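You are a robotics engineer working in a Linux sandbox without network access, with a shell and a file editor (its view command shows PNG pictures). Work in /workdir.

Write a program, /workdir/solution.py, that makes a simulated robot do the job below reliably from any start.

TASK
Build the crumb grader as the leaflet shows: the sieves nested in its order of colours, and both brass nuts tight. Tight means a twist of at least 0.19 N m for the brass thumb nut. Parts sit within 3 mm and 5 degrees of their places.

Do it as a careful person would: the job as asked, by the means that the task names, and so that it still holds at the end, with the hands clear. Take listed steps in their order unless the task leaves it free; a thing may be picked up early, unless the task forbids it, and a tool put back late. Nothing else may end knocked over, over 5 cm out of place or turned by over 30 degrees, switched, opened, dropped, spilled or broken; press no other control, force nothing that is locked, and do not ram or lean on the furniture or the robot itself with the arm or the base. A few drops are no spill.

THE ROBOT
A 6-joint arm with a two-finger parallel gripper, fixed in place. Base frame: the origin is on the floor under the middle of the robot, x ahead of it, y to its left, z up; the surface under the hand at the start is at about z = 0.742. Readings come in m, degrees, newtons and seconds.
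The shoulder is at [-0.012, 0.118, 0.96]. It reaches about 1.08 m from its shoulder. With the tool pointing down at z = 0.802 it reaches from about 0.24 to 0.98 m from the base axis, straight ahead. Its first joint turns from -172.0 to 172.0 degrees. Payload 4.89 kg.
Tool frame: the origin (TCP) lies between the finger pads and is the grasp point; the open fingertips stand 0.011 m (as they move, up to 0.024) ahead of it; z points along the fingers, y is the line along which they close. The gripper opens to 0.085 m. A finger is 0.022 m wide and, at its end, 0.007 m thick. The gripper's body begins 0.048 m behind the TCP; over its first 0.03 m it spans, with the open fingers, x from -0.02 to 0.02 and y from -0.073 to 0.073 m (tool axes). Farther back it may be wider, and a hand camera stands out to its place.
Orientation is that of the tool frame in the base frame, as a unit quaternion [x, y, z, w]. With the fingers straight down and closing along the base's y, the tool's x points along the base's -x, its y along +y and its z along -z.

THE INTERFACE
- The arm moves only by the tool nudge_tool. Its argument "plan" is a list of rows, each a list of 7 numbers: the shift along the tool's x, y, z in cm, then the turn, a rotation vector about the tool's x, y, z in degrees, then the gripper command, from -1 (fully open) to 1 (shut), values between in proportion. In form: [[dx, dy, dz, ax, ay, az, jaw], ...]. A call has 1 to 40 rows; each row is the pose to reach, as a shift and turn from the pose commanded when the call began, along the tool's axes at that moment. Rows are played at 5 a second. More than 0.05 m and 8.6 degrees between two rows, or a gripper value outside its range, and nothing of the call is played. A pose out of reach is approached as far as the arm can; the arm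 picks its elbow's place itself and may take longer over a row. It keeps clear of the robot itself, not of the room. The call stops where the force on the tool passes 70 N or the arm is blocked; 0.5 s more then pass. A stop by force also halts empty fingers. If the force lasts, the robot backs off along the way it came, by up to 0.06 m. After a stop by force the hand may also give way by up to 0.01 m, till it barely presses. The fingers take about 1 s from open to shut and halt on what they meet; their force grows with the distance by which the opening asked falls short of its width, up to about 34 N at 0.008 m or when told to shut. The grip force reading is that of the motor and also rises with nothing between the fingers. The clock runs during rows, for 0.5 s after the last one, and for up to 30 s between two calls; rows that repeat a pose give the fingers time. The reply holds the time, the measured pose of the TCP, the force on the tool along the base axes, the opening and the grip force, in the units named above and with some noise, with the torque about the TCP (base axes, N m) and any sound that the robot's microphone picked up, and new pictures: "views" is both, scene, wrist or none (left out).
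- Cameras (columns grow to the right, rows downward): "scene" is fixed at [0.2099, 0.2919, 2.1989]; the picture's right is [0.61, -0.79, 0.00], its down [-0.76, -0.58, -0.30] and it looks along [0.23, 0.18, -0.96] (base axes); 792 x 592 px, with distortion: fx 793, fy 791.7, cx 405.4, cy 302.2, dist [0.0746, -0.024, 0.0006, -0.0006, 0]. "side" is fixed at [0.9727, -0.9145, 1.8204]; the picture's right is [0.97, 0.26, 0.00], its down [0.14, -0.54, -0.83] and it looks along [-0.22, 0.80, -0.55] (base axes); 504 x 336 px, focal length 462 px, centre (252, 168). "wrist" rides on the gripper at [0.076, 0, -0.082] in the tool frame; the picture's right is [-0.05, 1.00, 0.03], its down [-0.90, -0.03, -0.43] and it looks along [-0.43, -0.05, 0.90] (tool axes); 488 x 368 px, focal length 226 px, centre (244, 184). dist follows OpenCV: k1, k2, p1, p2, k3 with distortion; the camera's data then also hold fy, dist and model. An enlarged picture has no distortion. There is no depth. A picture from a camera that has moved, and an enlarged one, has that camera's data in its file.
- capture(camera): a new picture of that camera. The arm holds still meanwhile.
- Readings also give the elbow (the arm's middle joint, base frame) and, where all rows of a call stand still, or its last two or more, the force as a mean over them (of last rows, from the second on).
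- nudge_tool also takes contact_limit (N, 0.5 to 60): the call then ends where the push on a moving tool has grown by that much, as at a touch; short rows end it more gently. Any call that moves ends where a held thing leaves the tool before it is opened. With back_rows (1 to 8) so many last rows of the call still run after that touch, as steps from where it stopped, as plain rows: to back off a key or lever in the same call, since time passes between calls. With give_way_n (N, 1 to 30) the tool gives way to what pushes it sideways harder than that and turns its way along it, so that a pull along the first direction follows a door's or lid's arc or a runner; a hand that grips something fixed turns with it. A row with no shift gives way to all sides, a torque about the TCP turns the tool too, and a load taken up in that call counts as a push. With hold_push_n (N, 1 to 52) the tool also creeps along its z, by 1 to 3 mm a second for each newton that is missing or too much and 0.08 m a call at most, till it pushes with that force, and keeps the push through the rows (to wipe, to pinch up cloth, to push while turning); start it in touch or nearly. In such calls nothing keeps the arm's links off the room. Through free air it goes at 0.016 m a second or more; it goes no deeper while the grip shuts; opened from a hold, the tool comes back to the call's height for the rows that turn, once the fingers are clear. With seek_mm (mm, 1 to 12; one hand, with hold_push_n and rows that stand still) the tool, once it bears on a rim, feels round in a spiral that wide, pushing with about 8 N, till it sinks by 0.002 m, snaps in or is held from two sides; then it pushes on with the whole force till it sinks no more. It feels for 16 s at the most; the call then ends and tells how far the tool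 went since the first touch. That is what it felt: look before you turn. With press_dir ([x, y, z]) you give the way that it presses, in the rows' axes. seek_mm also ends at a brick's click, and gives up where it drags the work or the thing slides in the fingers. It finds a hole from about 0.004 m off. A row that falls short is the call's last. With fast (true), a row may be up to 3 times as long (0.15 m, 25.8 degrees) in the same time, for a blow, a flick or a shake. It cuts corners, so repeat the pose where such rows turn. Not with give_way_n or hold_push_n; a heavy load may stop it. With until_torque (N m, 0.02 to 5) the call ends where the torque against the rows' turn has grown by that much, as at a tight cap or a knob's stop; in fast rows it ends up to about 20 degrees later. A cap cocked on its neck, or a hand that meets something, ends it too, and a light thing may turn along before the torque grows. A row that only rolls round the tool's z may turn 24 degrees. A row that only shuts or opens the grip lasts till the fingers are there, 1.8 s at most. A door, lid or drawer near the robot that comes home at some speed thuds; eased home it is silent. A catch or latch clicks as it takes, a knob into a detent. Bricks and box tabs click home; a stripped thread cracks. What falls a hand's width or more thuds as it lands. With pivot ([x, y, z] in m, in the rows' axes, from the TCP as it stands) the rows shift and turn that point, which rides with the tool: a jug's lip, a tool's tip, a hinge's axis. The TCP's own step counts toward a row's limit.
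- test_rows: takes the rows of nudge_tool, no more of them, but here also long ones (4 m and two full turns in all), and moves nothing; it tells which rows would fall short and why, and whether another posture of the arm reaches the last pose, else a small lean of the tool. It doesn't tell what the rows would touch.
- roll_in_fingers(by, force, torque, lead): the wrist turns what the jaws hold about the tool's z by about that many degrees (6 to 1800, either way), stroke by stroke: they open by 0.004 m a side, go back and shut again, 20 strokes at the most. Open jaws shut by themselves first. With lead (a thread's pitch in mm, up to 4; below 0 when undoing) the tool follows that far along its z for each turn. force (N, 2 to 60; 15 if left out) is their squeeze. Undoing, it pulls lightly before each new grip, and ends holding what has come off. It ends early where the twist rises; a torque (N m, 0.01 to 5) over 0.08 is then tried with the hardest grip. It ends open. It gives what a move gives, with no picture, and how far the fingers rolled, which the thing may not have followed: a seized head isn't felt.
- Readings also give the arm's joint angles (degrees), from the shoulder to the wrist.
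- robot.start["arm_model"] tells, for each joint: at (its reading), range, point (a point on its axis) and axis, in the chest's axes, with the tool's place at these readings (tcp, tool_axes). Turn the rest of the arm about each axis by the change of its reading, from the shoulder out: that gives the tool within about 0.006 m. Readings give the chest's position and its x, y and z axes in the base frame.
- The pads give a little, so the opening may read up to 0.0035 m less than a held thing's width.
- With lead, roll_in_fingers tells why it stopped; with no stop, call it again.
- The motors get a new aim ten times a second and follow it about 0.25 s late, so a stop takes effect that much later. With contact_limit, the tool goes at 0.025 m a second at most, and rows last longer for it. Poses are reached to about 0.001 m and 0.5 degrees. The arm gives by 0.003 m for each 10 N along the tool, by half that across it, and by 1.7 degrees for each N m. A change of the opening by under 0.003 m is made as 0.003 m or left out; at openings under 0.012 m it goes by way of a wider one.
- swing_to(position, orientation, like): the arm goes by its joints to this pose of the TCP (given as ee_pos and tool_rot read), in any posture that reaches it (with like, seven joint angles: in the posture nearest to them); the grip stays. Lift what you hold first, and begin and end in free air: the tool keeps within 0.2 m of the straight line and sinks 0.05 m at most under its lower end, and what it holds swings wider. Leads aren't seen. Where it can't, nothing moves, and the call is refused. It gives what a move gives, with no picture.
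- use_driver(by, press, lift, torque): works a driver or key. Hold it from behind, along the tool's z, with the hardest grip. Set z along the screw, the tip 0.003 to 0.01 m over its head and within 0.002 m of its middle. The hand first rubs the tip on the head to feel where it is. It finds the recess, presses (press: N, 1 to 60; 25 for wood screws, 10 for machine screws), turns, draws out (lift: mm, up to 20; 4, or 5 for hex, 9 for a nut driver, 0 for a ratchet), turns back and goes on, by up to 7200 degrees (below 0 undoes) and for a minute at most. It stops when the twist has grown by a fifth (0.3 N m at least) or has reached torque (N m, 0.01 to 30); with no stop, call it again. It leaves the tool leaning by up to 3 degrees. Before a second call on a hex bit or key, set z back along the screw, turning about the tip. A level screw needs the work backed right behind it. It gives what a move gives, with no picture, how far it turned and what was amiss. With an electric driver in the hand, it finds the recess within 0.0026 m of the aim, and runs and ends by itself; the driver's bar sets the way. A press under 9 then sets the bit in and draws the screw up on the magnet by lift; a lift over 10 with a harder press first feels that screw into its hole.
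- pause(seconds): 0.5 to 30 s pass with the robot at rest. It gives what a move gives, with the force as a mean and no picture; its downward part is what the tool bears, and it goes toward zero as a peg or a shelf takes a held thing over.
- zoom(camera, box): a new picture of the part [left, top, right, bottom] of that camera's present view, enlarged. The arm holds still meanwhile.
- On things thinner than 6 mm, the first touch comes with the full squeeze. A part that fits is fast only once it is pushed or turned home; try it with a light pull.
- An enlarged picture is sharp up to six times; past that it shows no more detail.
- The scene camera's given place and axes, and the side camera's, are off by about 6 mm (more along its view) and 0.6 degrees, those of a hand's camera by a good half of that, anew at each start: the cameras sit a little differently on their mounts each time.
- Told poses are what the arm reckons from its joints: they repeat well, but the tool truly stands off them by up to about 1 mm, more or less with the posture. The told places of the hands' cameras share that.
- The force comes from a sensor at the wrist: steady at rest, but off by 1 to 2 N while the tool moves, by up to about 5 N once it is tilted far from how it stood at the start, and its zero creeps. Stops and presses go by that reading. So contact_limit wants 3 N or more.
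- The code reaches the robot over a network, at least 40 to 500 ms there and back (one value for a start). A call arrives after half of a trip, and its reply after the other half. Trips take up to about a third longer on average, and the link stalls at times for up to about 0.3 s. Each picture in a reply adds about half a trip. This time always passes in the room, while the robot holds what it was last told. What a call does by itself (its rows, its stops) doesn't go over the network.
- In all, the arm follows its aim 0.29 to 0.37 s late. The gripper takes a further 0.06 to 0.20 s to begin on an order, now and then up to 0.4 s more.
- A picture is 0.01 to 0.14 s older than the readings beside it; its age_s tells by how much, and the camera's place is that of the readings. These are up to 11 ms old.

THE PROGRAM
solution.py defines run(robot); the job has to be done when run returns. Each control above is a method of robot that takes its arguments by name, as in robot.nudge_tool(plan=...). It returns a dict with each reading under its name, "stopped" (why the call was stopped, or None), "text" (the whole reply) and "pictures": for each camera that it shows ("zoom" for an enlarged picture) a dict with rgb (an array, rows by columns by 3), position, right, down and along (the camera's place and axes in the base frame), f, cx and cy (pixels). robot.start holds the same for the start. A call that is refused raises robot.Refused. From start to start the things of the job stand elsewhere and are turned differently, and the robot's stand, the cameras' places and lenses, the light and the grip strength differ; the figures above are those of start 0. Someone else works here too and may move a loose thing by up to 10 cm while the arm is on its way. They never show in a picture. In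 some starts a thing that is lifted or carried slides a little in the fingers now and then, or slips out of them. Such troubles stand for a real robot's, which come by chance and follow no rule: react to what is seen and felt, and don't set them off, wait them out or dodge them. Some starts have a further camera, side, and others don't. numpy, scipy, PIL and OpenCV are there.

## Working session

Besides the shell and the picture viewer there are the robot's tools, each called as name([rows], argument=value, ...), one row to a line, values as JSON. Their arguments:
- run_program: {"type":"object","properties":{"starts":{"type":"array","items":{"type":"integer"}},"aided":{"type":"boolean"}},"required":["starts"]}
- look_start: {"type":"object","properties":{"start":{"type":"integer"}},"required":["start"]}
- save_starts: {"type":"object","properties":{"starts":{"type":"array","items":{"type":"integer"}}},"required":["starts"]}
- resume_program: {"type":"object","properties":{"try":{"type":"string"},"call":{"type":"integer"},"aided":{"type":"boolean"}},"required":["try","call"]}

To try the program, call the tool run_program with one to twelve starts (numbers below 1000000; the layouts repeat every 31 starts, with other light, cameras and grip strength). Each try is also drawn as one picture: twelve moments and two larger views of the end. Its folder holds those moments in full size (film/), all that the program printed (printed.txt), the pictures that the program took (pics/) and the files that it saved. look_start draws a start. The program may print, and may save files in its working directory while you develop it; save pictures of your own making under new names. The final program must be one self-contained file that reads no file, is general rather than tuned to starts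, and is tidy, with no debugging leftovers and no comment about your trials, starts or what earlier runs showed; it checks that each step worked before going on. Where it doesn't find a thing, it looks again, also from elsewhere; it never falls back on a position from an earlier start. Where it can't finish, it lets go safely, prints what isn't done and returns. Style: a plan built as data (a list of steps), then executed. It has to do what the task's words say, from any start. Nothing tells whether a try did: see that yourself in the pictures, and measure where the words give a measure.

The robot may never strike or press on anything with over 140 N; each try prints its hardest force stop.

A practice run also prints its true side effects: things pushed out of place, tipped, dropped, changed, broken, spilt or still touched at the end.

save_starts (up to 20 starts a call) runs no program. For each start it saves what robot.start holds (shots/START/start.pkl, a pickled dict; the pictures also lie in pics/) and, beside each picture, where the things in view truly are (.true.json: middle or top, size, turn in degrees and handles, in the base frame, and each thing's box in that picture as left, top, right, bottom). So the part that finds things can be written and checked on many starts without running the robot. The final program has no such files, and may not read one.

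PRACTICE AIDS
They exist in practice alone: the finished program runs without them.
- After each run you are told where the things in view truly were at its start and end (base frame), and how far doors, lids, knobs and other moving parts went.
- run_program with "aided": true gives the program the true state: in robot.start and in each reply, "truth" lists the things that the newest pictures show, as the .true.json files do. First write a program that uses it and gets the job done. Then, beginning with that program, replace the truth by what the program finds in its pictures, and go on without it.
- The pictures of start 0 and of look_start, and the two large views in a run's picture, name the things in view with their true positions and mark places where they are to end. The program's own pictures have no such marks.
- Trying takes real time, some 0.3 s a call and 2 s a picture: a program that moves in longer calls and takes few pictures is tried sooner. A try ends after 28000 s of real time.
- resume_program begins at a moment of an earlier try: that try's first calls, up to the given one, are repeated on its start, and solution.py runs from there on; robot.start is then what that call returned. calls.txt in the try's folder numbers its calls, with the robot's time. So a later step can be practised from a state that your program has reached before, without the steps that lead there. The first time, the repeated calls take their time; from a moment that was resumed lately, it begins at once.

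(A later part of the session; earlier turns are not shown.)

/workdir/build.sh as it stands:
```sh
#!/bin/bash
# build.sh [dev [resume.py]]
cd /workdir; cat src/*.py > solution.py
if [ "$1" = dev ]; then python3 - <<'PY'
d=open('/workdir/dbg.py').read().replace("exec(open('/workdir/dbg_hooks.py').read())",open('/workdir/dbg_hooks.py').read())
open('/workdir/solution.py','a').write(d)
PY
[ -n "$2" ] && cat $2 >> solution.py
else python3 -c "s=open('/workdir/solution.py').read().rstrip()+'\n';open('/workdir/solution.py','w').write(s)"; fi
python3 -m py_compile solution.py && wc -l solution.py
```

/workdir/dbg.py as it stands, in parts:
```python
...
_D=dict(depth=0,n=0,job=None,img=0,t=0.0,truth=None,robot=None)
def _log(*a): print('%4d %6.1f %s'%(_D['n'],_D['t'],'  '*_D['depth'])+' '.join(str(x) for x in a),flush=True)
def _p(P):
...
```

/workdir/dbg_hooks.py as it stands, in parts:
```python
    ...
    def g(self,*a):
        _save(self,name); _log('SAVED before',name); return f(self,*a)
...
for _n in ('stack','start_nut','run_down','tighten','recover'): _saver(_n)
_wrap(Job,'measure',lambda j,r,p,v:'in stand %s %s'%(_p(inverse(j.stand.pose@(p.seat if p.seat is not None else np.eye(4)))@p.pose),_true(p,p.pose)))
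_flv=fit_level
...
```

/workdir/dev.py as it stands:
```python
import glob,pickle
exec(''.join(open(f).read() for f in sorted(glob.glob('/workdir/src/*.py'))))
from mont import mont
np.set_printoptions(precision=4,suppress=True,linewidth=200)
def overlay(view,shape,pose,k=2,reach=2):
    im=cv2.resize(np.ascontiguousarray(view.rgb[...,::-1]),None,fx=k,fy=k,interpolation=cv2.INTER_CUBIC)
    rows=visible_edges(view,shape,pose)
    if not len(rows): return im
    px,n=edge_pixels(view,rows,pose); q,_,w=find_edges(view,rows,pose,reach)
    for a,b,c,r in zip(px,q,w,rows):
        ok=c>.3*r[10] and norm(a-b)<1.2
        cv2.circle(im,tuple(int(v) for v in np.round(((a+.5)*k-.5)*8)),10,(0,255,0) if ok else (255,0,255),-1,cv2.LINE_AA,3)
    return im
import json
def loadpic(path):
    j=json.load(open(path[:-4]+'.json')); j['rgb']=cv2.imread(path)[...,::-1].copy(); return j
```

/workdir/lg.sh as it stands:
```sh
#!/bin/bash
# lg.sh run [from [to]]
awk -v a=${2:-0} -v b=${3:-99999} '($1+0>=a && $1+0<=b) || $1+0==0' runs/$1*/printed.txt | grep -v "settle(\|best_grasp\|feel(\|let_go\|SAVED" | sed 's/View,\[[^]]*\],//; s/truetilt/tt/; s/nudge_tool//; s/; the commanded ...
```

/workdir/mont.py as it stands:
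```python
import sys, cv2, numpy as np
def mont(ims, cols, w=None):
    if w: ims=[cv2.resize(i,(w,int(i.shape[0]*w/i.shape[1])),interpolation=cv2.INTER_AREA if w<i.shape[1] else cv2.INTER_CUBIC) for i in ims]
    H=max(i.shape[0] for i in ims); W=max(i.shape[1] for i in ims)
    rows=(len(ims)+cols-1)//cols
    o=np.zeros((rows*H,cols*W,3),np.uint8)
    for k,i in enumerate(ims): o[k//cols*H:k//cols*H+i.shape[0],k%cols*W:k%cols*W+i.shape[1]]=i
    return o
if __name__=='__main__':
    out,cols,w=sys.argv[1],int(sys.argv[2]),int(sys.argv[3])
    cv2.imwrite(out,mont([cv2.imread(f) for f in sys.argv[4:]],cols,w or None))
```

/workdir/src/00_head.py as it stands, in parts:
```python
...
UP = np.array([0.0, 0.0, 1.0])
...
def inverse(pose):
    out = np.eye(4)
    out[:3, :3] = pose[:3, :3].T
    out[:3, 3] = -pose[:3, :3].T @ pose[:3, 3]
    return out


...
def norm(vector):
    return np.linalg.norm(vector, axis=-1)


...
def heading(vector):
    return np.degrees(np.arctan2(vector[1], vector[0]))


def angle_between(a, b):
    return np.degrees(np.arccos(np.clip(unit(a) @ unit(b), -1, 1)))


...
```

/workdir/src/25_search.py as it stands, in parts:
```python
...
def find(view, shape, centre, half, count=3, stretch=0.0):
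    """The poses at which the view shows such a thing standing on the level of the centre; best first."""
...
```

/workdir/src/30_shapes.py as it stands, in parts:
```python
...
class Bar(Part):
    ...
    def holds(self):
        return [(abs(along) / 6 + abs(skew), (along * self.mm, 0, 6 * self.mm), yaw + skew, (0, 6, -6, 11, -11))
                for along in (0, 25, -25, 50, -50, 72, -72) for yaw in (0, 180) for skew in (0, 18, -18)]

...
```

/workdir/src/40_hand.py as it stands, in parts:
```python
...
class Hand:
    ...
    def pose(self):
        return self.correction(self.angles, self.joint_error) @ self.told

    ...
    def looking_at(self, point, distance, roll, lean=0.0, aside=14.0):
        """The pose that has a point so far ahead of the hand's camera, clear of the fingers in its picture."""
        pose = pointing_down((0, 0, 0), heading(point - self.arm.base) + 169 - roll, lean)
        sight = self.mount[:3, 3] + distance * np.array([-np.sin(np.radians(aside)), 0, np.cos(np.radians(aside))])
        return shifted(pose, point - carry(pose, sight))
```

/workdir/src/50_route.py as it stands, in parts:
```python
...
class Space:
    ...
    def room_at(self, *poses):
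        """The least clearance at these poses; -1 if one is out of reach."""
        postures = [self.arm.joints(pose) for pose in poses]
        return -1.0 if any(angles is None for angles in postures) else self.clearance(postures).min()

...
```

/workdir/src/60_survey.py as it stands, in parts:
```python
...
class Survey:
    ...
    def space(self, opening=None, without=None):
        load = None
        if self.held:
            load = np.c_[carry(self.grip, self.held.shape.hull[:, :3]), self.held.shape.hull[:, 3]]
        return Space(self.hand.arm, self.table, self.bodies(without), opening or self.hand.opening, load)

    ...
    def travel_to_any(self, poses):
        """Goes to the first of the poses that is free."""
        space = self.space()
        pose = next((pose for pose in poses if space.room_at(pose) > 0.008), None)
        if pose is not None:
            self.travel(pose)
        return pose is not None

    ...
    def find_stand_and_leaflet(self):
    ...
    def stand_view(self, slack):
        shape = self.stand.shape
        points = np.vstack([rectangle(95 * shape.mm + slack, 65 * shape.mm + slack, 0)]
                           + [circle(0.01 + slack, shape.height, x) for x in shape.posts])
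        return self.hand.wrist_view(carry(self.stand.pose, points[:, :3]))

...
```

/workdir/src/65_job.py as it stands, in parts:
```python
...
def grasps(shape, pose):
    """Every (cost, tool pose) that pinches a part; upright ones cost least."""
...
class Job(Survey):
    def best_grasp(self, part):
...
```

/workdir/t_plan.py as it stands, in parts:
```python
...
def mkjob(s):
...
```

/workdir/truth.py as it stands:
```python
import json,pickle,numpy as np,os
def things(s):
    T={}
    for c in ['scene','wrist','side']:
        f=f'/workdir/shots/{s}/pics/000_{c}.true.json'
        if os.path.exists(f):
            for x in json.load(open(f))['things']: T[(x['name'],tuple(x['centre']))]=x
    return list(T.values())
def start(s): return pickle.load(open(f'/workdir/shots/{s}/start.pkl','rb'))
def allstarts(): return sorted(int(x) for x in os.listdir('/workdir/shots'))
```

run_program(starts=[1,2,3], aided=true)

```text
start 1: the program ran to its end; ended at 558 s after 273 calls; force stops 0; side effects: none; picture: runs/017_start1/film.png
truly, at the start (base frame, m): sieve stand middle [0.423, 0.481, 0.821], turned -164.0 degrees; bottom pan middle [0.421, 0.232, 0.758], turned -105.0 degrees; blue sieve middle [0.264, 0.586, 0.758], turned -62.0 degrees; green sieve middle [0.655, -0.017, 0.758], turned 98.0 degrees; yellow sieve middle [0.466, 0.85, 0.758], turned 154.0 degrees; red sieve middle [0.751, 0.18, 0.758], turned 15.0 degrees; sieve lid middle [0.136, 0.689, 0.759], turned -127.0 degrees; clamp bar middle [0.367, 0.722, 0.748], turned -121.0 degrees; brass thumb nut middle [0.648, 0.232, 0.753], turned 133.0 degrees; brass thumb nut middle [0.853, 0.436, 0.753], turned -74.0 degrees; grader leaflet middle [0.672, 0.637, 0.88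], turned -51.0 degrees
truly, at the end (base frame, m): sieve stand middle [0.422, 0.481, 0.821], turned -164.0 degrees; bottom pan middle [0.423, 0.481, 0.775], turned -97.0 degrees; blue sieve middle [0.422, 0.481, 0.797], turned -86.0 degrees; green sieve middle [0.422, 0.481, 0.82], turned 154.0 degrees; yellow sieve middle [0.422, 0.48, 0.842], turned 100.0 degrees; red sieve middle [0.422, 0.482, 0.865], turned 52.0 degrees; sieve lid middle [0.422, 0.481, 0.887], turned -161.0 degrees; clamp bar middle [0.422, 0.481, 0.887], turned -164.0 degrees; brass thumb nut middle [0.439, 0.352, 0.753], turned 170.0 degrees; brass thumb nut middle [0.485, 0.499, 0.9], turned 126.0 degrees
 as it should be
start the second nut: the second nut is not in the fingers as it should be
 258  529.6 SAVED before recover
 258  529.6 recover()
 259  531.2 SAVED before start_nut
 259  531.2 start_nut(second nut,[-64.7 0.0 152.5|yaw0.0 tilt0.0])
 259  531.2   put()
 260  531.2       fit_loose share 0.84
 260  531.2     !! measure_grip() the second nut is not in the fingers as it should be
 260  531.2   !! put() the second nut is not in the fingers as it should be
 260  531.2 !! start_nut(second nut,[-64.7 0.0 152.5|yaw0.0 tilt0.0]) the second nut is not in the fingers as it should be
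start the second nut: the second nut is not in the fingers as it should be
 260  531.2 SAVED before recover
 260  531.2 recover()
 261  532.9 SAVED before start_nut
 261  532.9 start_nut(second nut,[-64.7 0.0 152.5|yaw0.0 tilt0.0])
 261  532.9   put()
 262  532.9       fit_loose share 0.88
 262  532.9     !! measure_grip() the second nut is not in the fingers as it should be
 262  532.9   !! put() the second nut is not in the fingers as it should be
 262  532.9 !! start_nut(second nut,[-64.7 0.0 152.5|yaw0.0 tilt0.0]) the second nut is not in the fingers as it should be
start the second nut: the second nut is not in the fingers as it should be
 262  532.9 SAVED before recover
 262  532.9 recover()
 263  534.5 withdraw()
 263  534.5   set_aside()
 264  537.6     . nudge_tool {'contact_limit': 6} z901.8 F [0.0, -0.4, -0.5] T [0.07, -0.01, 0.01] op24.7 g 31.2 mean force: [0.25, -0.49, -0.55]
 266  539.7       fit_loose share 0.91
 266  539.7     measure_grip() -> None grip[-0.4 0.0 32.3|yaw-90.2 tilt0.1] op24.7 ERR [-0.4 -0.3 -2.2] truetilt 0 yaw 170.0 cpu0.0
 267  542.9       . nudge_tool {'contact_limit': 4} z784.2 F [0.1, -0.4, -0.4] T [0.08, 0.02, 0.0] op24.7 g 30.8 
 267  542.9     feel([439.7 352.2 784.1|yaw-53.8 tilt0.1],4) -> 0.0006  cpu0.0
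 268  545.6       . nudge_tool {'contact_limit': 3} z773.6 F [0.7, -0.3, 1.5] T [0.13, -0.01, 0.02] op24.7 g 30.6 
 268  545.6     feel([439.7 352.2 774.1|yaw-53.8 tilt0.1],3,0.0012) -> 0.0006  cpu0.0
 268  545.6     let_go()
 271  552.5     . nudge_tool {'contact_limit': 8} z853.0 F [-0.1, -0.7, -0.4] T [0.11, -0.03, 0.01] op38.4 g 0.1 
 271  552.5   feel([439.6 351.6 853.3|yaw-53.7 tilt0.1],8) -> 0.0004  cpu0.0
Not done: start the second nut; run the second nut down on the bar; run the first nut down on the bar; tighten the first nut; tighten the second nut; try the first nut again; try the second nut again
 273  557.5 END cpu 39

start 2: the program ran to its end; ended at 196 s after 110 calls; force stops 0; side effects: none; picture: runs/017_start2/film.png
truly, at the start (base frame, m): sieve stand middle [0.612, 0.21, 0.824], turned -106.0 degrees; bottom pan middle [1.007, 0.208, 0.759], turned 106.0 degrees; blue sieve middle [0.481, 0.465, 0.759], turned -38.0 degrees; green sieve middle [0.886, -0.016, 0.759], turned 123.0 degrees; yellow sieve middle [0.499, 0.62, 0.759], turned 171.0 degrees; red sieve middle [0.69, 0.003, 0.759], turned -105.0 degrees; sieve lid middle [0.327, 0.774, 0.76], turned -43.0 degrees; clamp bar middle [0.344, 0.343, 0.749], turned 138.0 degrees; brass thumb nut middle [0.771, 0.204, 0.754], turned 29.0 degrees; brass thumb nut middle [0.695, -0.135, 0.754], turned -166.0 degrees
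truly, at the end (base frame, m): sieve stand middle [0.612, 0.21, 0.824], turned -106.0 degrees; bottom pan middle [0.865, 0.141, 0.759], turned 62.0 degrees; blue sieve middle [0.481, 0.465, 0.759], turned -38.0 degrees; green sieve middle [0.886, -0.016, 0.759], turned 123.0 degrees; yellow sieve middle [0.499, 0.62, 0.759], turned 171.0 degrees; red sieve middle [0.69, 0.003, 0.759], turned -105.0 degrees; sieve lid middle [0.327, 0.774, 0.76], turned -43.0 degrees; clamp bar middle [0.344, 0.343, 0.749], turned 138.0 degrees; brass thumb nut middle [0.771, 0.204, 0.754], turned 29.0 degrees; brass thumb nut middle [0.695, -0.135, 0.754], turned -166.0 degrees
2 34.4|yaw134.9 tilt0.8] op3.7 ERR [ 1.  -0.   4.1] truetilt 0 yaw 62.0 cpu0.0
  95  161.7     check_stand 0.77 [0.2 0.0 0.0|yaw0.0 tilt0.0]
  96  163.7     . nudge_tool {'contact_limit': 6} z807.4 F [0.3, -0.5, -0.4] T [0.08, 0.09, 0.04] op3.7 g 55.9 mean force: [0.38, -0.35, -0.49]
  97  165.0     settle([564.8 209.2 806.1|yaw89.9 tilt0.8]) -> None miss [ 0.2  0.3 -0.3] cpu0.0
  98  167.1       . nudge_tool {'contact_limit': 4} z799.8 F [0.6, -0.2, 0.6] T [0.08, 0.15, 0.05] op3.7 g 55.5 stopped in row 8: the force on the tool changed by as much as was asked; the commanded pose now lies on the row's line, as far along as the tool got
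  98  167.1     feel([564.8 209.2 792.3|yaw89.9 tilt0.8],4,0.0012) -> 0.0072  cpu0.0
  99  169.0   !! put() the pan did not go into its seat
  99  169.0 !! stack(pan,[0.0 0.0 17.6|yaw0.0 tilt0.0]) the pan did not go into its seat
seat the pan: the pan did not go into its seat
  99  169.0 SAVED before recover
  99  169.0 recover()
 100  170.2 withdraw()
 100  170.2   set_aside()
 101  178.4     . nudge_tool {'contact_limit': 6} z848.0 F [0.2, -0.5, -0.5] T [0.08, 0.07, 0.03] op3.7 g 55.6 mean force: [0.17, -0.38, -0.43]
 103  181.1       fit_loose share 0.84
 103  181.1     measure_grip() -> None grip[0.0 48.1 34.6|yaw134.9 tilt1.2] op3.7 ERR [1.  0.5 3.3] truetilt 0 yaw 62.0 cpu0.0
 104  184.1       . nudge_tool {'contact_limit': 4} z787.4 F [0.3, -0.1, -0.5] T [0.05, 0.07, 0.01] op3.7 g 55.5 
 104  184.1     feel([817.9 140.8 786.9|yaw89.8 tilt1.2],4) -> 0.0004  cpu0.0
 105  186.1       . nudge_tool {'contact_limit': 3} z782.8 F [0.8, -0.2, 0.0] T [0.02, 0.1, 0.0] op3.7 g 55.6 stopped in row 7: the force on the tool changed by as much as was asked; the commanded pose now lies on the row's line, as far along as the tool got
 105  186.1     feel([817.9 140.8 776.9|yaw89.8 tilt1.2],3,0.0012) -> 0.0054  cpu0.0
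 105  186.1     let_go()
 108  192.6     . nudge_tool {'contact_limit': 8} z862.8 F [0.4, -0.3, -0.5] T [0.08, 0.07, 0.0] op18.1 g 0.1 
 108  192.6   feel([817.1 139.3 862.3|yaw89.8 tilt1.0],8) -> 0.0003  cpu0.0
Not done: seat the pan; seat the blue sieve; seat the green sieve; seat the yellow sieve; seat the red sieve; seat the lid; seat the clamp bar; start the first nut; run the first nut down to near the bar; start the second nut; run the second nut down on the bar; run the first nut down on the bar; tighten the first nut; tighten the second nut; try the first nut again; try the second nut again
 110  196.3 END cpu 24

start 3: the program ran to its end; ended at 1135 s after 443 calls; force stops 0; side effects: none; picture: runs/017_start3/film.png
truly, at the start (base frame, m): sieve stand middle [0.206, 0.508, 0.83], turned 152.0 degrees; bottom pan middle [-0.045, 0.771, 0.762], turned 145.0 degrees; blue sieve middle [0.809, 0.125, 0.762], turned -8.0 degrees; green sieve middle [0.644, 0.306, 0.762], turned -173.0 degrees; yellow sieve middle [0.11, 0.709, 0.762], turned -140.0 degrees; red sieve middle [0.474, 0.516, 0.762], turned -121.0 degrees; sieve lid middle [0.336, 0.656, 0.763], turned -58.0 degrees; clamp bar middle [0.245, 0.942, 0.752], turned 158.0 degrees; brass thumb nut middle [0.774, 0.537, 0.756], turned 19.0 degrees; brass thumb nut middle [0.771, 0.427, 0.756], turned 165.0 degrees
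truly, at the end (base frame, m): sieve stand middle [0.206, 0.506, 0.83], turned 151.0 degrees; bottom pan middle [0.205, 0.506, 0.78], turned -165.0 degrees; blue sieve middle [0.205, 0.507, 0.804], turned 93.0 degrees; green sieve middle [0.206, 0.506, 0.828], turned -162.0 degrees; yellow sieve middle [0.206, 0.506, 0.852], turned 170.0 degrees; red sieve middle [0.205, 0.507, 0.876], turned -120.0 degrees; sieve lid middle [0.206, 0.507, 0.9], turned -47.0 degrees; clamp bar middle [0.205, 0.506, 0.899], turned 151.0 degrees; brass thumb nut middle [0.144, 0.54, 0.913], turned 41.0 degrees; brass thumb nut middle [0.267, 0.472, 0.914], turned -149.0 degrees
298176679429482), 'torque': 0.3, 'force': 30} z931.6 F [-0.6, 0.1, 0.1] T [-0.02, -0.09, 0.0] op40.7 g 0.1 mean force: [-0.59, 0.01, -0.05] / fingers rolled: 151.0 / strokes: 4 / stopped: the twist at the wrist rose to the torque asked for
 415 1037.8 SAVED before tighten
 415 1037.8 tighten(second nut,tuple)
 419 1046.9     . nudge_tool {'contact_limit': 5} z932.0 F [-0.1, 0.0, -0.1] T [-0.01, -0.02, 0.03] op40.7 g 0.1 
 419 1046.9   feel([267.7 475.3 931.7|yaw-103.8 tilt0.0],5) -> 0.0005  cpu0.0
 422 1051.6   settle([267.7 475.3 931.7|yaw-128.6 tilt0.0]) -> None miss [0.3 0.2 0. ] cpu0.0
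 423 1071.4   . roll_in_fingers {'by': 270, 'lead': np.float64(1.2298176679429482), 'torque': 0.3, 'force': 30} z930.9 F [0.7, -0.2, -0.1] T [0.02, 0.1, -0.01] op41.1 g 0.1 mean force: [0.89, -0.12, -0.46] / fingers rolled: 104.0 / strokes: 3 / stopped: the twist at the wrist rose to the torque asked for
 423 1071.4 SAVED before tighten
 423 1071.4 tighten(first nut,tuple)
 427 1080.4     . nudge_tool {'contact_limit': 5} z931.2 F [0.1, 0.7, 0.6] T [-0.1, 0.01, 0.02] op41.1 g 0.0 
 427 1080.4   feel([144.8 539.9 931.6|yaw153.6 tilt0.0],5) -> 0.0007  cpu0.0
 431 1087.3   settle([144.8 539.9 931.6|yaw-113.1 tilt0.0]) -> None miss [ 0.4 -0.3 -0.2] cpu0.0
 432 1100.7   . roll_in_fingers {'by': 270, 'lead': np.float64(1.2298176679429482), 'torque': 0.26, 'force': 30} z930.8 F [0.3, 0.5, 0.4] T [-0.07, 0.04, 0.01] op41.1 g 0.1 mean force: [0.2, 0.47, 0.05] / fingers rolled: 0.0 / strokes: 2 / stopped: the twist at the wrist rose to the torque asked for
 432 1100.7 SAVED before tighten
 432 1100.7 tighten(second nut,tuple)
 436 1109.8     . nudge_tool {'contact_limit': 5} z931.5 F [0.2, 0.0, 0.0] T [-0.01, 0.03, 0.03] op41.1 g 0.0 
 436 1109.8   feel([267.7 475.3 931.7|yaw-129.4 tilt0.0],5) -> 0.0005  cpu0.0
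 439 1114.6   settle([267.7 475.3 931.7|yaw-128.6 tilt0.0]) -> None miss [-0.5 -0.1 -0.1] cpu0.0
 440 1128.0   . roll_in_fingers {'by': 270, 'lead': np.float64(1.2298176679429482), 'torque': 0.26, 'force': 30} z931.5 F [-0.2, 0.1, 0.6] T [-0.02, -0.03, 0.01] op41.1 g 0.1 mean force: [0.02, 0.02, -0.17] / fingers rolled: 7.0 / strokes: 2 / stopped: the twist at the wrist rose to the torque asked for
 440 1128.0 withdraw()
 441 1131.4     . nudge_tool {'contact_limit': 8} z972.1 F [0.0, -0.4, -0.2] T [0.05, 0.0, 0.01] op41.1 g 0.0 
 441 1131.4   feel([268.7 474.6 971.4|yaw-140.4 tilt0.9],8) -> 0.0008  cpu0.0
The grader is built and both nuts are tight.
 443 1134.4 END cpu 63
```

```bash
cd /workdir; for s in 1 2 3; do echo "== $s"; grep -h "solve_cal" runs/017_start$s/printed.txt | cut -c1-170; grep -h "^[a-z].*: " runs/017_start$s/printed.txt | sort | uniq -c; grep -h "check_stand" runs/017_start$s/printed.txt | awk '{printf "%s %s %s %s; ", $4,$5,$6,$7}'; echo; grep -h " measure(" runs/017_start$s/printed.txt | sed 's/.*measure(//; s/,View) -> / /; s/in stand//; s/truetilt.*//; s/|yaw[-0-9.]*//' ; done; W=150 ./lg.sh 017_start2 26 52
```

```text
== 1
  21   42.7 solve_calibration(list) -> True [422.1 481.5 743.8|yaw16.4 tilt0.0] s0.924 ERR [-0.9  0.5 -0.3] truetilt 0 yaw -164.0 cpu0.4
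      6 start the second nut: the second nut is not in the fingers as it should be
0.90 [0.0 0.6 0.0|yaw-0.1; 0.76 [-1.0 0.2 0.0|yaw-0.7; 0.99 [-0.3 0.3 0.0|yaw-0.1; 0.99 [-0.3 0.5 0.0|yaw0.1; 0.99 [-0.2 -0.6 0.0|yaw0.1; 1.00 [0.0 -0.1 0.0|yaw0.1; 1.00 [0.0 -0.0 0.0|yaw-0.0; 1.00 [0.7 -0.2 0.0|yaw-0.0; 
pan True  [0.1 0.4 -1.1 tilt0.1] ERR [-0.8  0.9 -1.5] 
blue sieve True  [-0.7 0.7 -0.6 tilt1.4] ERR [-0.1  1.1 -0.9] 
green sieve True  [-0.2 0.3 -0.7 tilt0.2] ERR [-1.3  0.4 -1.8] 
yellow sieve True  [0.1 -0.3 -0.6 tilt0.0] ERR [-1.1  0.2 -1.5] 
red sieve True  [-0.2 0.1 -0.4 tilt0.1] ERR [-0.1 -0.6 -2.2] 
lid True  [0.0 0.1 -0.2 tilt0.0] ERR [-0.8  0.5 -1. ] 
clamp bar True  [-0.8 -0.3 -0.2 tilt0.0] ERR [-0.6 -0.1 -1. ] 
first nut True  [0.4 -0.5 -1.2 tilt0.7] ERR [-0.5  1.2 -1.6] 
== 2
  21   41.6 solve_calibration(list) -> True [611.6 210.5 744.5|yaw73.9 tilt0.0] s0.978 ERR [-0.4  0.5  2. ] truetilt 0 yaw -106.0 cpu0.4
      6 seat the pan: the pan did not go into its seat
0.78 [0.3 -2.3 0.0|yaw-0.8; 0.77 [-0.2 0.8 0.0|yaw1.7; 0.83 [0.2 -0.3 0.0|yaw-1.5; 0.78 [-0.4 0.1 0.0|yaw1.6; 0.77 [0.1 0.1 0.0|yaw-0.0; 0.77 [0.2 0.0 0.0|yaw0.0; 
== 3
  25   60.9 solve_calibration(list) -> True [206.1 507.7 746.6|yaw152.3 tilt0.0] s0.984 ERR [ 0.1 -0.3 -1.4] truetilt 0 yaw 152.0 cpu0.4
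      5 seat the clamp bar: the clamp bar is not in the fingers as it should be
0.91 [0.1 0.8 0.0|yaw0.0; 0.83 [-0.7 -0.4 0.0|yaw-0.2; 0.84 [-0.6 0.2 0.0|yaw0.4; 0.95 [0.9 -0.4 0.0|yaw0.1; 0.99 [-0.5 -0.1 0.0|yaw0.3; 0.99 [-0.1 -0.1 0.0|yaw0.0; 1.00 [0.6 -0.4 0.0|yaw-0.0; 1.00 [0.7 -0.2 0.0|yaw0.0; 0.98 [-0.5 0.4 0.0|yaw0.0; 
pan True  [0.3 -0.3 -1.7 tilt0.1] ERR [-0.4 -1.2 -2.3] 
blue sieve True  [-0.1 -0.1 -1.1 tilt0.1] ERR [ 1.3 -0.3 -2.1] 
green sieve True  [-0.1 0.4 -1.4 tilt0.1] ERR [-0.  -0.9 -2.7] 
yellow sieve True  [-0.2 0.3 -1.3 tilt0.6] ERR [ 0.1  0.2 -3. ] 
red sieve True  [-0.2 0.3 -0.6 tilt0.2] ERR [-0.1 -1.  -2.7] 
lid True  [0.2 0.3 -0.1 tilt0.0] ERR [ 0.3  0.  -1.9] 
clamp bar True  [0.2 0.5 -0.3 tilt0.4] ERR [-0.3 -0.6 -2.2] 
first nut True  [0.4 1.2 -0.4 tilt0.9] ERR [ 0.3  0.5 -2.8] 
second nut True  [0.3 -0.6 -0.2 tilt1.0] ERR [-0.2  0.2 -2.7] 
first nut True  [-0.1 0.4 -0.1 tilt1.1] ERR [ 0.7 -1.  -2.8] 
 26 52.1 stack(pan,[0.0 0.0 17.6|yaw0.0 tilt0.0])
 26 52.1 take(pan)
 29 70.9 spot(pan,0.0250,0.0010) -> True [1008.1 209.4 744.5|yaw-0.0 tilt0.0]ERR [1.1 1.4 0.5] tt 0 yaw 106.0
 33 79.3 . {'contact_limit': 5} z781.5 F [0.6, -0.1, 0.5] T [0.02, 0.11, 0.03] op22.6 g 0.0 
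 36 82.7 fit_loose share 0.85
 36 82.7 measure_grip() -> None grip[0.3 48.6 35.2|yaw134.9 tilt0.1] op3.7 ERR [0.4 0.5 3.4] tt 8 yaw 107.0
 37 84.8 put()
 39 91.6 fit_loose share 0.87
 39 91.6 measure_grip() -> None grip[0.4 48.4 34.6|yaw134.9 tilt0.3] op3.7 ERR [0.9 0.6 3.9] tt 3 yaw 80.0
 40 100.6 . {'contact_limit': 6} z815.9 F [0.4, -0.2, -0.7] T [0.05, 0.1, 0.02] op3.7 g 54.9 mean force: [0.39, -0.35, -0.74]
 41 100.6 fit_loose share 0.91
 41 100.6 measure_grip() -> None grip[0.5 48.3 34.3|yaw134.9 tilt0.2] op3.7 ERR [0.5 0.1 3.3] tt 0 yaw 61.0
 42 100.6 check_stand 0.78 [0.3 -2.3 0.0|yaw-0.8 tilt0.0]
 43 102.6 . {'contact_limit': 6} z807.1 F [0.3, -0.2, -0.1] T [0.05, 0.1, 0.03] op3.7 g 55.2 mean force: [0.31, -0.33, -0.34]
 45 106.0 . {'contact_limit': 4} z801.1 F [-0.5, -0.3, -0.2] T [0.06, 0.03, 0.03] op3.7 g 55.5 stopped in row 8: the force on the tool changed by as m
 46 107.9 !! put() the pan did not go into its seat
 46 107.9 !! stack(pan,[0.0 0.0 17.6|yaw0.0 tilt0.0]) the pan did not go into its seat
seat the pan: the pan did not go into its seat
 46 107.9 recover()
 47 109.2 stack(pan,[0.0 0.0 17.6|yaw0.0 tilt0.0])
 47 109.2 put()
 48 109.2 fit_loose share 0.92
 48 109.2 measure_grip() -> None grip[0.1 48.0 35.0|yaw134.9 tilt0.5] op3.7 ERR [ 0.9 -0.2 3.6] tt 0 yaw 60.0
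 49 110.9 . {'contact_limit': 6} z816.4 F [0.1, 0.1, -0.9] T [0.01, 0.07, 0.0] op3.7 g 55.7 mean force: [0.14, -0.04, -0.9]
 50 110.9 fit_loose share 0.89
 50 110.9 measure_grip() -> None grip[0.3 48.1 34.7|yaw134.9 tilt0.6] op3.7 ERR [ 0.9 -0. 3.5] tt 0 yaw 60.0
 51 110.9 check_stand 0.77 [-0.2 0.8 0.0|yaw1.7 tilt0.0]
 52 112.9 . {'contact_limit': 6} z807.9 F [0.4, 0.1, -0.2] T [0.01, 0.09, 0.04] op3.7 g 54.9 mean force: [0.36, -0.08, -0.42]
seat the pan: the pan did not go into its seat
seat the pan: the pan did not go into its seat
seat the pan: the pan did not go into its seat
seat the pan: the pan did not go into its seat
seat the pan: the pan did not go into its seat
Not done: seat the pan; seat the blue sieve; seat the green sieve; seat the yellow sieve; seat the red sieve; seat the lid; seat the clamp bar; start 
```

```bash
cd /workdir && grep -B1 "!! measure_grip" runs/017_start3/printed.txt | grep share | head -3; n=$(grep -m1 "!! measure_grip" runs/017_start3/printed.txt | awk '{print $1}'); python3 mont.py v/a.png 3 420 runs/017_start2/o042_*.jpg runs/017_start2/o051_*.jpg runs/017_start1/o260_*.jpg $(ls runs/017_start3/o*.jpg | awk -v n=$n -F'/o' '{split($2,a,"_"); if (a[1]+0>=n) print}' | sed -n '1p;3p;6p'); python3 -c "
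from truth import *
for s in (0,1,2,3): print([(t['size'],t['foot_top_z']) for t in things(s) if 'stand' in t['name']])"
```

```text
[([0.186, 0.127, 0.163], [0.742, 0.905])]
[([0.177, 0.121, 0.155], [0.744, 0.899])]
[([0.182, 0.125, 0.16], [0.744, 0.904])]
[([0.19, 0.13, 0.166], [0.747, 0.913])]
```

View /workdir/v/a.png

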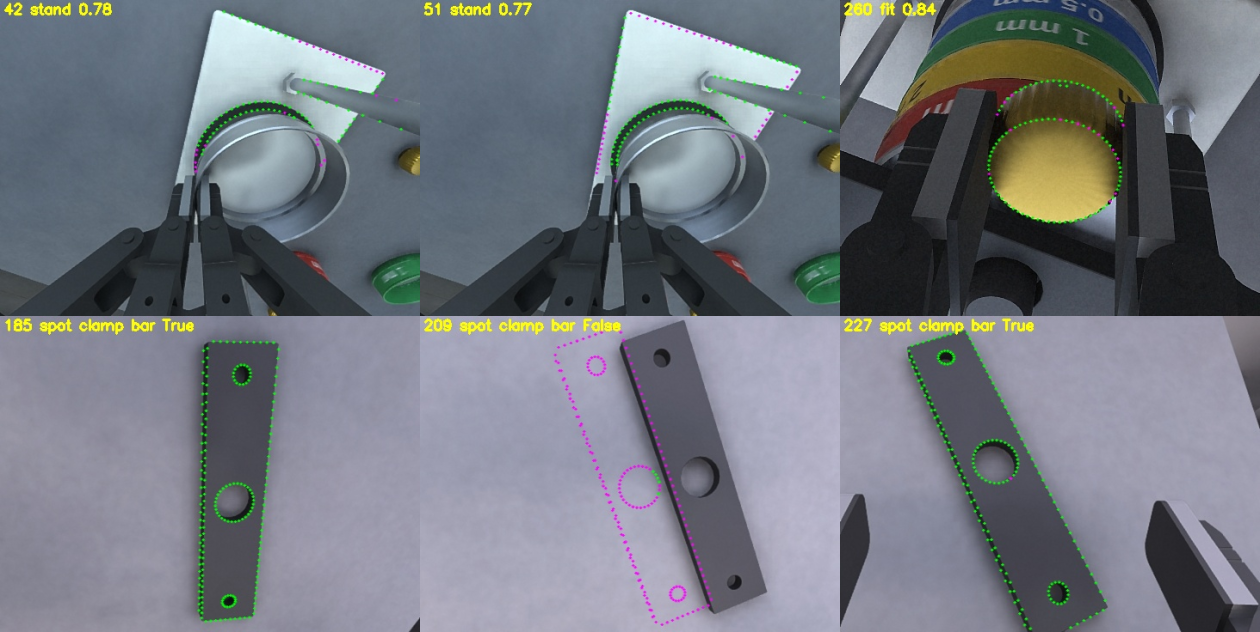

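```bash
cd /workdir && awk '$1>=170 && $1<=240' runs/017_start3/printed.txt | grep -v "SAVED\|settle\|feel(\|let_go\|take(\|stack(\|recover" | sed 's/View,\[[^]]*\],//; s/truetilt/tt/; s/nudge_tool//; s/ cpu0.[0-9]//; s/  */ /g' | cut -c1-170 | head -32; grep -o " g [0-9.]*" runs/017_start3/printed.txt | sort -k2 -n | tail -1
```

```text
 170 418.3 fit_loose share 0.97
 170 418.3 measure(lid,View) -> True in stand [0.2 0.3 -0.1|yaw-0.0 tilt0.0] ERR [ 0.3 0. -1.9] tt 0 yaw -46.0
 171 421.2 best_grasp(clamp bar) -> [265.6 931.3 775.5|yaw158.0 tilt11.0] room 33.8
 173 425.4 spot(clamp bar,0.0250,0.0010) -> True [245.3 941.7 746.6|yaw157.8 tilt0.0]ERR [ 0.3 -0.3 -0.4] tt 0 yaw 158.0
 173 425.4 best_grasp(clamp bar) -> [243.7 937.6 775.5|yaw157.8 tilt11.0] room 33.8
 177 435.2 . {'contact_limit': 5} z775.8 F [-0.2, 0.6, 0.1] T [-0.11, -0.04, 0.01] op55.9 g 0.1 
 179 439.4 !! measure_grip() the clamp bar is not in the fingers as it should be
 182 446.8 . {'contact_limit': 8} z844.0 F [0.0, 1.2, 0.2] T [-0.19, -0.01, 0.0] op52.2 g 0.0 
 183 449.1 best_grasp(clamp bar) -> [243.7 937.6 775.5|yaw157.8 tilt11.0] room 33.8
 185 451.3 spot(clamp bar,0.0250,0.0010) -> True [251.2 955.7 746.6|yaw157.8 tilt0.0]ERR [ 0.2 -0.3 -0.4] tt 0 yaw 158.0
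 185 451.3 best_grasp(clamp bar) -> [315.1 924.8 775.5|yaw157.8 tilt11.0] room 14.1
 189 461.1 . {'contact_limit': 5} z774.7 F [-0.5, 1.2, 0.9] T [-0.2, -0.05, 0.01] op55.9 g 0.1 
 191 465.3 . {} z781.3 F [-1.1, -0.6, 9.2] T [-0.04, -0.28, -0.04] op16.3 g 41.3 mean force: [-1.11, 0.12, 6.46]
 191 465.3 !! measure_grip() the clamp bar is not in the fingers as it should be
 194 474.2 . {'contact_limit': 8} z844.3 F [0.0, 1.5, 0.0] T [-0.22, 0.0, -0.01] op52.5 g 0.1 
 195 476.4 best_grasp(clamp bar) -> [315.1 924.8 775.5|yaw157.8 tilt11.0] room 14.1
 197 478.6 spot(clamp bar,0.0250,0.0010) -> True [257.9 973.6 746.6|yaw158.5 tilt0.0]ERR [-0.1 -0.4 -0.4] tt 0 yaw 158.0
 197 478.6 best_grasp(clamp bar) -> [282.8 956.5 777.4|yaw140.5 tilt18.5] room 35.0
 201 488.6 . {'contact_limit': 5} z777.5 F [0.2, 0.8, 0.4] T [-0.14, 0.03, 0.04] op56.2 g 0.2 
 203 492.5 . {} z777.1 F [0.3, 1.1, 0.8] T [-0.2, 0.05, 0.02] op0.0 g 34.0 mean force: [-0.19, 0.85, 3.33] / stopped in row 3: the held thing left the tool; the commanded
 203 492.5 !! measure_grip() the clamp bar is not in the fingers as it should be
 206 500.1 . {'contact_limit': 8} z843.3 F [-0.2, 1.7, -0.1] T [-0.24, -0.02, -0.01] op52.2 g 0.2 
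 207 502.3 best_grasp(clamp bar) -> [282.8 956.5 777.4|yaw140.5 tilt18.5] room 35.0
 209 504.3 spot(clamp bar,0.0250,0.0010) -> False [257.9 973.6 746.6|yaw158.5 tilt0.0]
 209 504.3 search(clamp bar)
 210 504.3 spot(clamp bar,0.2000,0.0030) -> True [278.0 1004.4 746.6|yaw158.6 tilt0.0]ERR [-0. -0.6 -0.4] tt 0 yaw 159.0
 210 504.3 best_grasp(clamp bar) -> [247.9 1001.0 774.1|yaw140.6 tilt50.9] room 7.0
 212 509.4 spot(clamp bar,0.0250,0.0010) -> True [277.0 1005.9 746.6|yaw158.6 tilt0.0]ERR [-1. 0.9 -0.4] tt 0 yaw 159.0
 212 509.4 best_grasp(clamp bar) -> [246.9 1002.5 774.1|yaw140.6 tilt50.9] room 5.0
 216 519.8 . {'contact_limit': 5} z774.4 F [0.6, 1.6, 2.7] T [-0.17, -0.01, 0.11] op56.2 g 0.6 
 221 528.8 . {} z780.2 F [-0.7, -1.7, 14.8] T [0.3, 0.12, 0.07] op6.7 g 29.8 mean force: [-1.01, 1.12, 9.8]
 221 528.8 !! measure_grip() the clamp bar is not in the fingers as it should be
 g 42.6
```

```bash
cd /workdir
sed -i 's/(0, 6, -6, 11, -11))/(0, 4, -4))/; s/for yaw in (0, 180) for skew in (0, 18, -18)\]/for yaw in (0, 180)]/; s/abs(along) \/ 6 + abs(skew), (along \* self.mm, 0, 6 \* self.mm), yaw + skew/abs(along) \/ 6, (along * self.mm, 0, 6 * self.mm), yaw/' src/30_shapes.py
cat > t_tmp.py <<'EOF'
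from t_plan import *
for s in range(31):
    j=mkjob(s); b=j.parts['clamp bar0']; d=(b.place-j.hand.arm.base)[:2]; a=abs((heading(b.pose[:3,0])-heading(d)+90)%180-90)
    for p in list(j.parts.values())[:6]: p.pose=None
    try: g=j.best_grasp(b); G=inverse(g)@b.pose; r='slant%.0f off%.0f room%.0f'%(angle_between(g[:3,2],-UP),G[0,3]*1000,1000*j.space(b.shape.gap,b).room_at(g))
    except Trouble: r='NONE'
    if not r.startswith('slant0 off0') and not r.startswith('slant0 off-0'): print(s,'r%.2f ang%.0f'%(norm(d),a),r)
j=mkjob(26); print(j.hand.arm.base,j.hand.arm.hand,j.leaflet.place,heading(j.leaflet.pose[:3,0]),j.leaflet.shape.width,j.stand.place)
for n in ('sieve lid0','clamp bar0'):
    p=j.parts[n]; sp=j.space(p.shape.gap,p); R=[(round(sp.room_at(g)*1000),round(c)) for c,g in grasps(p.shape,p.pose)]; print(n,p.place,sorted(R)[-5:])
EOF
export OPENBLAS_NUM_THREADS=1; python3 t_tmp.py; python3 mont.py v/a.png 2 560 shots/26/pics/000_scene.png shots/26/pics/000_side.png
```

```text
3 r0.96 ang79 NONE
4 r0.96 ang31 slant0 off-66 room33
7 r0.98 ang42 slant9 off-47 room22
8 r1.01 ang42 slant15 off-67 room38
12 r0.94 ang57 slant0 off-68 room37
13 r0.99 ang69 NONE
14 r0.92 ang45 slant4 off0 room36
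17 r0.99 ang66 slant29 off-59 room35
18 r0.96 ang69 slant22 off-2 room10
21 r0.98 ang45 slant9 off-46 room37
23 r0.98 ang3 slant0 off-67 room37
24 r0.97 ang4 slant0 off-67 room37
25 r0.95 ang68 slant4 off49 room15
26 r1.05 ang22 NONE
28 r0.93 ang67 slant4 off-25 room36
29 r0.92 ang48 slant4 off0 room36
30 r0.98 ang35 NONE
[0.0599 0.     0.96  ] 0.24207775999999998 [ 0.5628 -0.4489  0.741 ] 94.40898296057279 0.42069403050693405 [ 0.716 -0.349  0.741]
sieve lid0 [ 0.665 -0.668  0.741] [(-7, 42), (-6, 64), (-6, 64), (-5, 53), (-5, 53)]
clamp bar0 [ 0.642 -0.875  0.741] [(-47, 72), (-47, 83), (-47, 83), (-47, 86), (-47, 86)]
```

View /workdir/v/a.png

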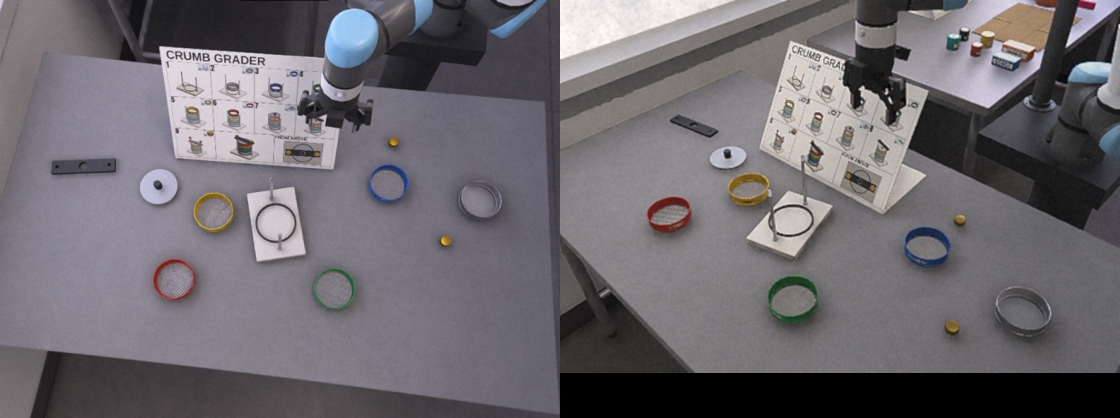

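```bash
cd /workdir && python3 - <<'EOF'
s=open('dbg.py').read()
s=s.replace("' '.join(str(x) for x in a),flush=True)","' '.join(str(x) for x in a),flush=True,file=_LOG)")
s=s.replace("def _log(*a)","_LOG=open('log.txt','w')\ndef _log(*a)")
open('dbg.py','w').write(s)
EOF
sed -i 's/printed.txt/log.txt/' lg.sh; cat > r1.py <<'EOF'
def _run(robot):
    job=Job(robot); job.find_stand_and_leaflet(); hand,stand=job.hand,job.stand; S=[]
    for roll,lean,d,aside in [(0,0,.48,14),(0,-22,.3,14),(-75,-18,.46,5),(-160,0,.28,14),(-160,0,.48,20),(-80,12,.29,14),(0,12,.46,5),(80,12,.29,20),(160,0,.48,8),(80,-15,.3,14),(0,0,.28,14),(0,0,.55,14)]:
        if job.travel_to_any(hand.looking_at(stand.place,d+m,roll,lean*k,aside) for k in (1,.5,0) for m in (0,.03,-.04,.07,-.09)):
            view=job.stand_view(.008 if S else .04); P=find(view,stand.shape,stand.place,.13,1,.08)
            if P: stand.pose=P[0]; stand.doubt=.012; S.append((dict(rgb=view.rgb,f=view.focal[0],cx=view.centre[0]+.5,cy=view.centre[1]+.5,position=view.eye,right=view.pose[:3,0],down=view.pose[:3,1],along=view.pose[:3,2]),{k:v for k,v in hand.reading.items() if k!='pictures'},P[0]))
    _pickle.dump((S,robot.start,_D['truth']),open('cal.pkl','wb')); print(len(S))
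EOF
./build.sh dev r1.py
```

```text
1770 solution.py
```

run_program(starts=[2,3,26,13], aided=true)

```text
start 2: the program ran to its end; ended at 58 s after 29 calls; force stops 0; side effects: none; picture: runs/018_start2/film.png
truly, at the start (base frame, m): sieve stand middle [0.612, 0.21, 0.824], turned -106.0 degrees; bottom pan middle [1.007, 0.208, 0.759], turned 106.0 degrees; blue sieve middle [0.481, 0.465, 0.759], turned -38.0 degrees; green sieve middle [0.886, -0.016, 0.759], turned 123.0 degrees; yellow sieve middle [0.499, 0.62, 0.759], turned 171.0 degrees; red sieve middle [0.69, 0.003, 0.759], turned -105.0 degrees; sieve lid middle [0.327, 0.774, 0.76], turned -43.0 degrees; clamp bar middle [0.344, 0.343, 0.749], turned 138.0 degrees; brass thumb nut middle [0.771, 0.204, 0.754], turned 29.0 degrees; brass thumb nut middle [0.695, -0.135, 0.754], turned -166.0 degrees
truly, at the end (base frame, m): sieve stand middle [0.612, 0.21, 0.824], turned -106.0 degrees; bottom pan middle [1.007, 0.208, 0.759], turned 106.0 degrees; blue sieve middle [0.481, 0.465, 0.759], turned -38.0 degrees; green sieve middle [0.886, -0.016, 0.759], turned 123.0 degrees; yellow sieve middle [0.499, 0.62, 0.759], turned 171.0 degrees; red sieve middle [0.69, 0.003, 0.759], turned -105.0 degrees; sieve lid middle [0.327, 0.774, 0.76], turned -43.0 degrees; clamp bar middle [0.344, 0.343, 0.749], turned 138.0 degrees; brass thumb nut middle [0.771, 0.204, 0.754], turned 29.0 degrees; brass thumb nut middle [0.695, -0.135, 0.754], turned -166.0 degrees
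12

start 3: the program ran to its end; ended at 79 s after 33 calls; force stops 0; side effects: none; picture: runs/018_start3/film.png
truly, at the start (base frame, m): sieve stand middle [0.206, 0.508, 0.83], turned 152.0 degrees; bottom pan middle [-0.045, 0.771, 0.762], turned 145.0 degrees; blue sieve middle [0.809, 0.125, 0.762], turned -8.0 degrees; green sieve middle [0.644, 0.306, 0.762], turned -173.0 degrees; yellow sieve middle [0.11, 0.709, 0.762], turned -140.0 degrees; red sieve middle [0.474, 0.516, 0.762], turned -121.0 degrees; sieve lid middle [0.336, 0.656, 0.763], turned -58.0 degrees; clamp bar middle [0.245, 0.942, 0.752], turned 158.0 degrees; brass thumb nut middle [0.774, 0.537, 0.756], turned 19.0 degrees; brass thumb nut middle [0.771, 0.427, 0.756], turned 165.0 degrees
truly, at the end (base frame, m): sieve stand middle [0.206, 0.508, 0.83], turned 152.0 degrees; bottom pan middle [-0.045, 0.771, 0.762], turned 145.0 degrees; blue sieve middle [0.809, 0.125, 0.762], turned -8.0 degrees; green sieve middle [0.644, 0.306, 0.762], turned -173.0 degrees; yellow sieve middle [0.11, 0.709, 0.762], turned -140.0 degrees; red sieve middle [0.474, 0.516, 0.762], turned -121.0 degrees; sieve lid middle [0.336, 0.656, 0.763], turned -58.0 degrees; clamp bar middle [0.245, 0.942, 0.752], turned 158.0 degrees; brass thumb nut middle [0.774, 0.537, 0.756], turned 19.0 degrees; brass thumb nut middle [0.771, 0.427, 0.756], turned 165.0 degrees
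12

start 26: the program ran to its end; ended at 67 s after 29 calls; force stops 0; side effects: none; picture: runs/018_start26/film.png
truly, at the start (base frame, m): sieve stand middle [0.716, -0.349, 0.82], turned -162.0 degrees; bottom pan middle [0.571, 0.153, 0.756], turned 108.0 degrees; blue sieve middle [0.562, -0.079, 0.756], turned 100.0 degrees; green sieve middle [0.858, -0.18, 0.756], turned 92.0 degrees; yellow sieve middle [0.713, -0.51, 0.756], turned -104.0 degrees; red sieve middle [0.899, -0.57, 0.756], turned 48.0 degrees; sieve lid middle [0.665, -0.668, 0.756], turned -165.0 degrees; clamp bar middle [0.642, -0.875, 0.745], turned 102.0 degrees; brass thumb nut middle [0.691, 0.078, 0.75], turned 110.0 degrees; brass thumb nut middle [0.44, -0.077, 0.75], turned 83.0 degrees; grader leaflet middle [0.463, -0.443, 0.874], turned 95.0 degrees
truly, at the end (base frame, m): sieve stand middle [0.716, -0.349, 0.82], turned -162.0 degrees; bottom pan middle [0.571, 0.153, 0.756], turned 108.0 degrees; blue sieve middle [0.562, -0.079, 0.756], turned 100.0 degrees; green sieve middle [0.858, -0.18, 0.756], turned 92.0 degrees; yellow sieve middle [0.713, -0.51, 0.756], turned -104.0 degrees; red sieve middle [0.899, -0.57, 0.756], turned 48.0 degrees; sieve lid middle [0.665, -0.668, 0.756], turned -165.0 degrees; clamp bar middle [0.642, -0.875, 0.745], turned 102.0 degrees; brass thumb nut middle [0.691, 0.078, 0.75], turned 110.0 degrees; brass thumb nut middle [0.44, -0.077, 0.75], turned 83.0 degrees; grader leaflet middle [0.463, -0.443, 0.874], turned 95.0 degrees
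12

start 13: the program ran to its end; ended at 58 s after 29 calls; force stops 0; side effects: none; picture: runs/018_start13/film.png
truly, at the start (base frame, m): sieve stand middle [0.464, 0.523, 0.817], turned -29.0 degrees; bottom pan middle [0.674, 0.164, 0.754], turned -19.0 degrees; blue sieve middle [0.927, 0.312, 0.754], turned -130.0 degrees; green sieve middle [0.05, 0.77, 0.754], turned 13.0 degrees; yellow sieve middle [0.323, 0.86, 0.754], turned 37.0 degrees; red sieve middle [0.356, 0.671, 0.754], turned 173.0 degrees; sieve lid middle [0.581, 0.315, 0.754], turned -90.0 degrees; clamp bar middle [0.379, 0.941, 0.744], turned -40.0 degrees; brass thumb nut middle [0.527, 0.622, 0.748], turned -160.0 degrees; brass thumb nut middle [0.803, 0.494, 0.748], turned -84.0 degrees
truly, at the end (base frame, m): sieve stand middle [0.464, 0.523, 0.817], turned -29.0 degrees; bottom pan middle [0.674, 0.164, 0.754], turned -19.0 degrees; blue sieve middle [0.927, 0.312, 0.754], turned -130.0 degrees; green sieve middle [0.05, 0.77, 0.754], turned 13.0 degrees; yellow sieve middle [0.323, 0.86, 0.754], turned 37.0 degrees; red sieve middle [0.356, 0.671, 0.754], turned 173.0 degrees; sieve lid middle [0.581, 0.315, 0.754], turned -90.0 degrees; clamp bar middle [0.379, 0.941, 0.744], turned -40.0 degrees; brass thumb nut middle [0.527, 0.622, 0.748], turned -160.0 degrees; brass thumb nut middle [0.803, 0.494, 0.748], turned -84.0 degrees
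12
```

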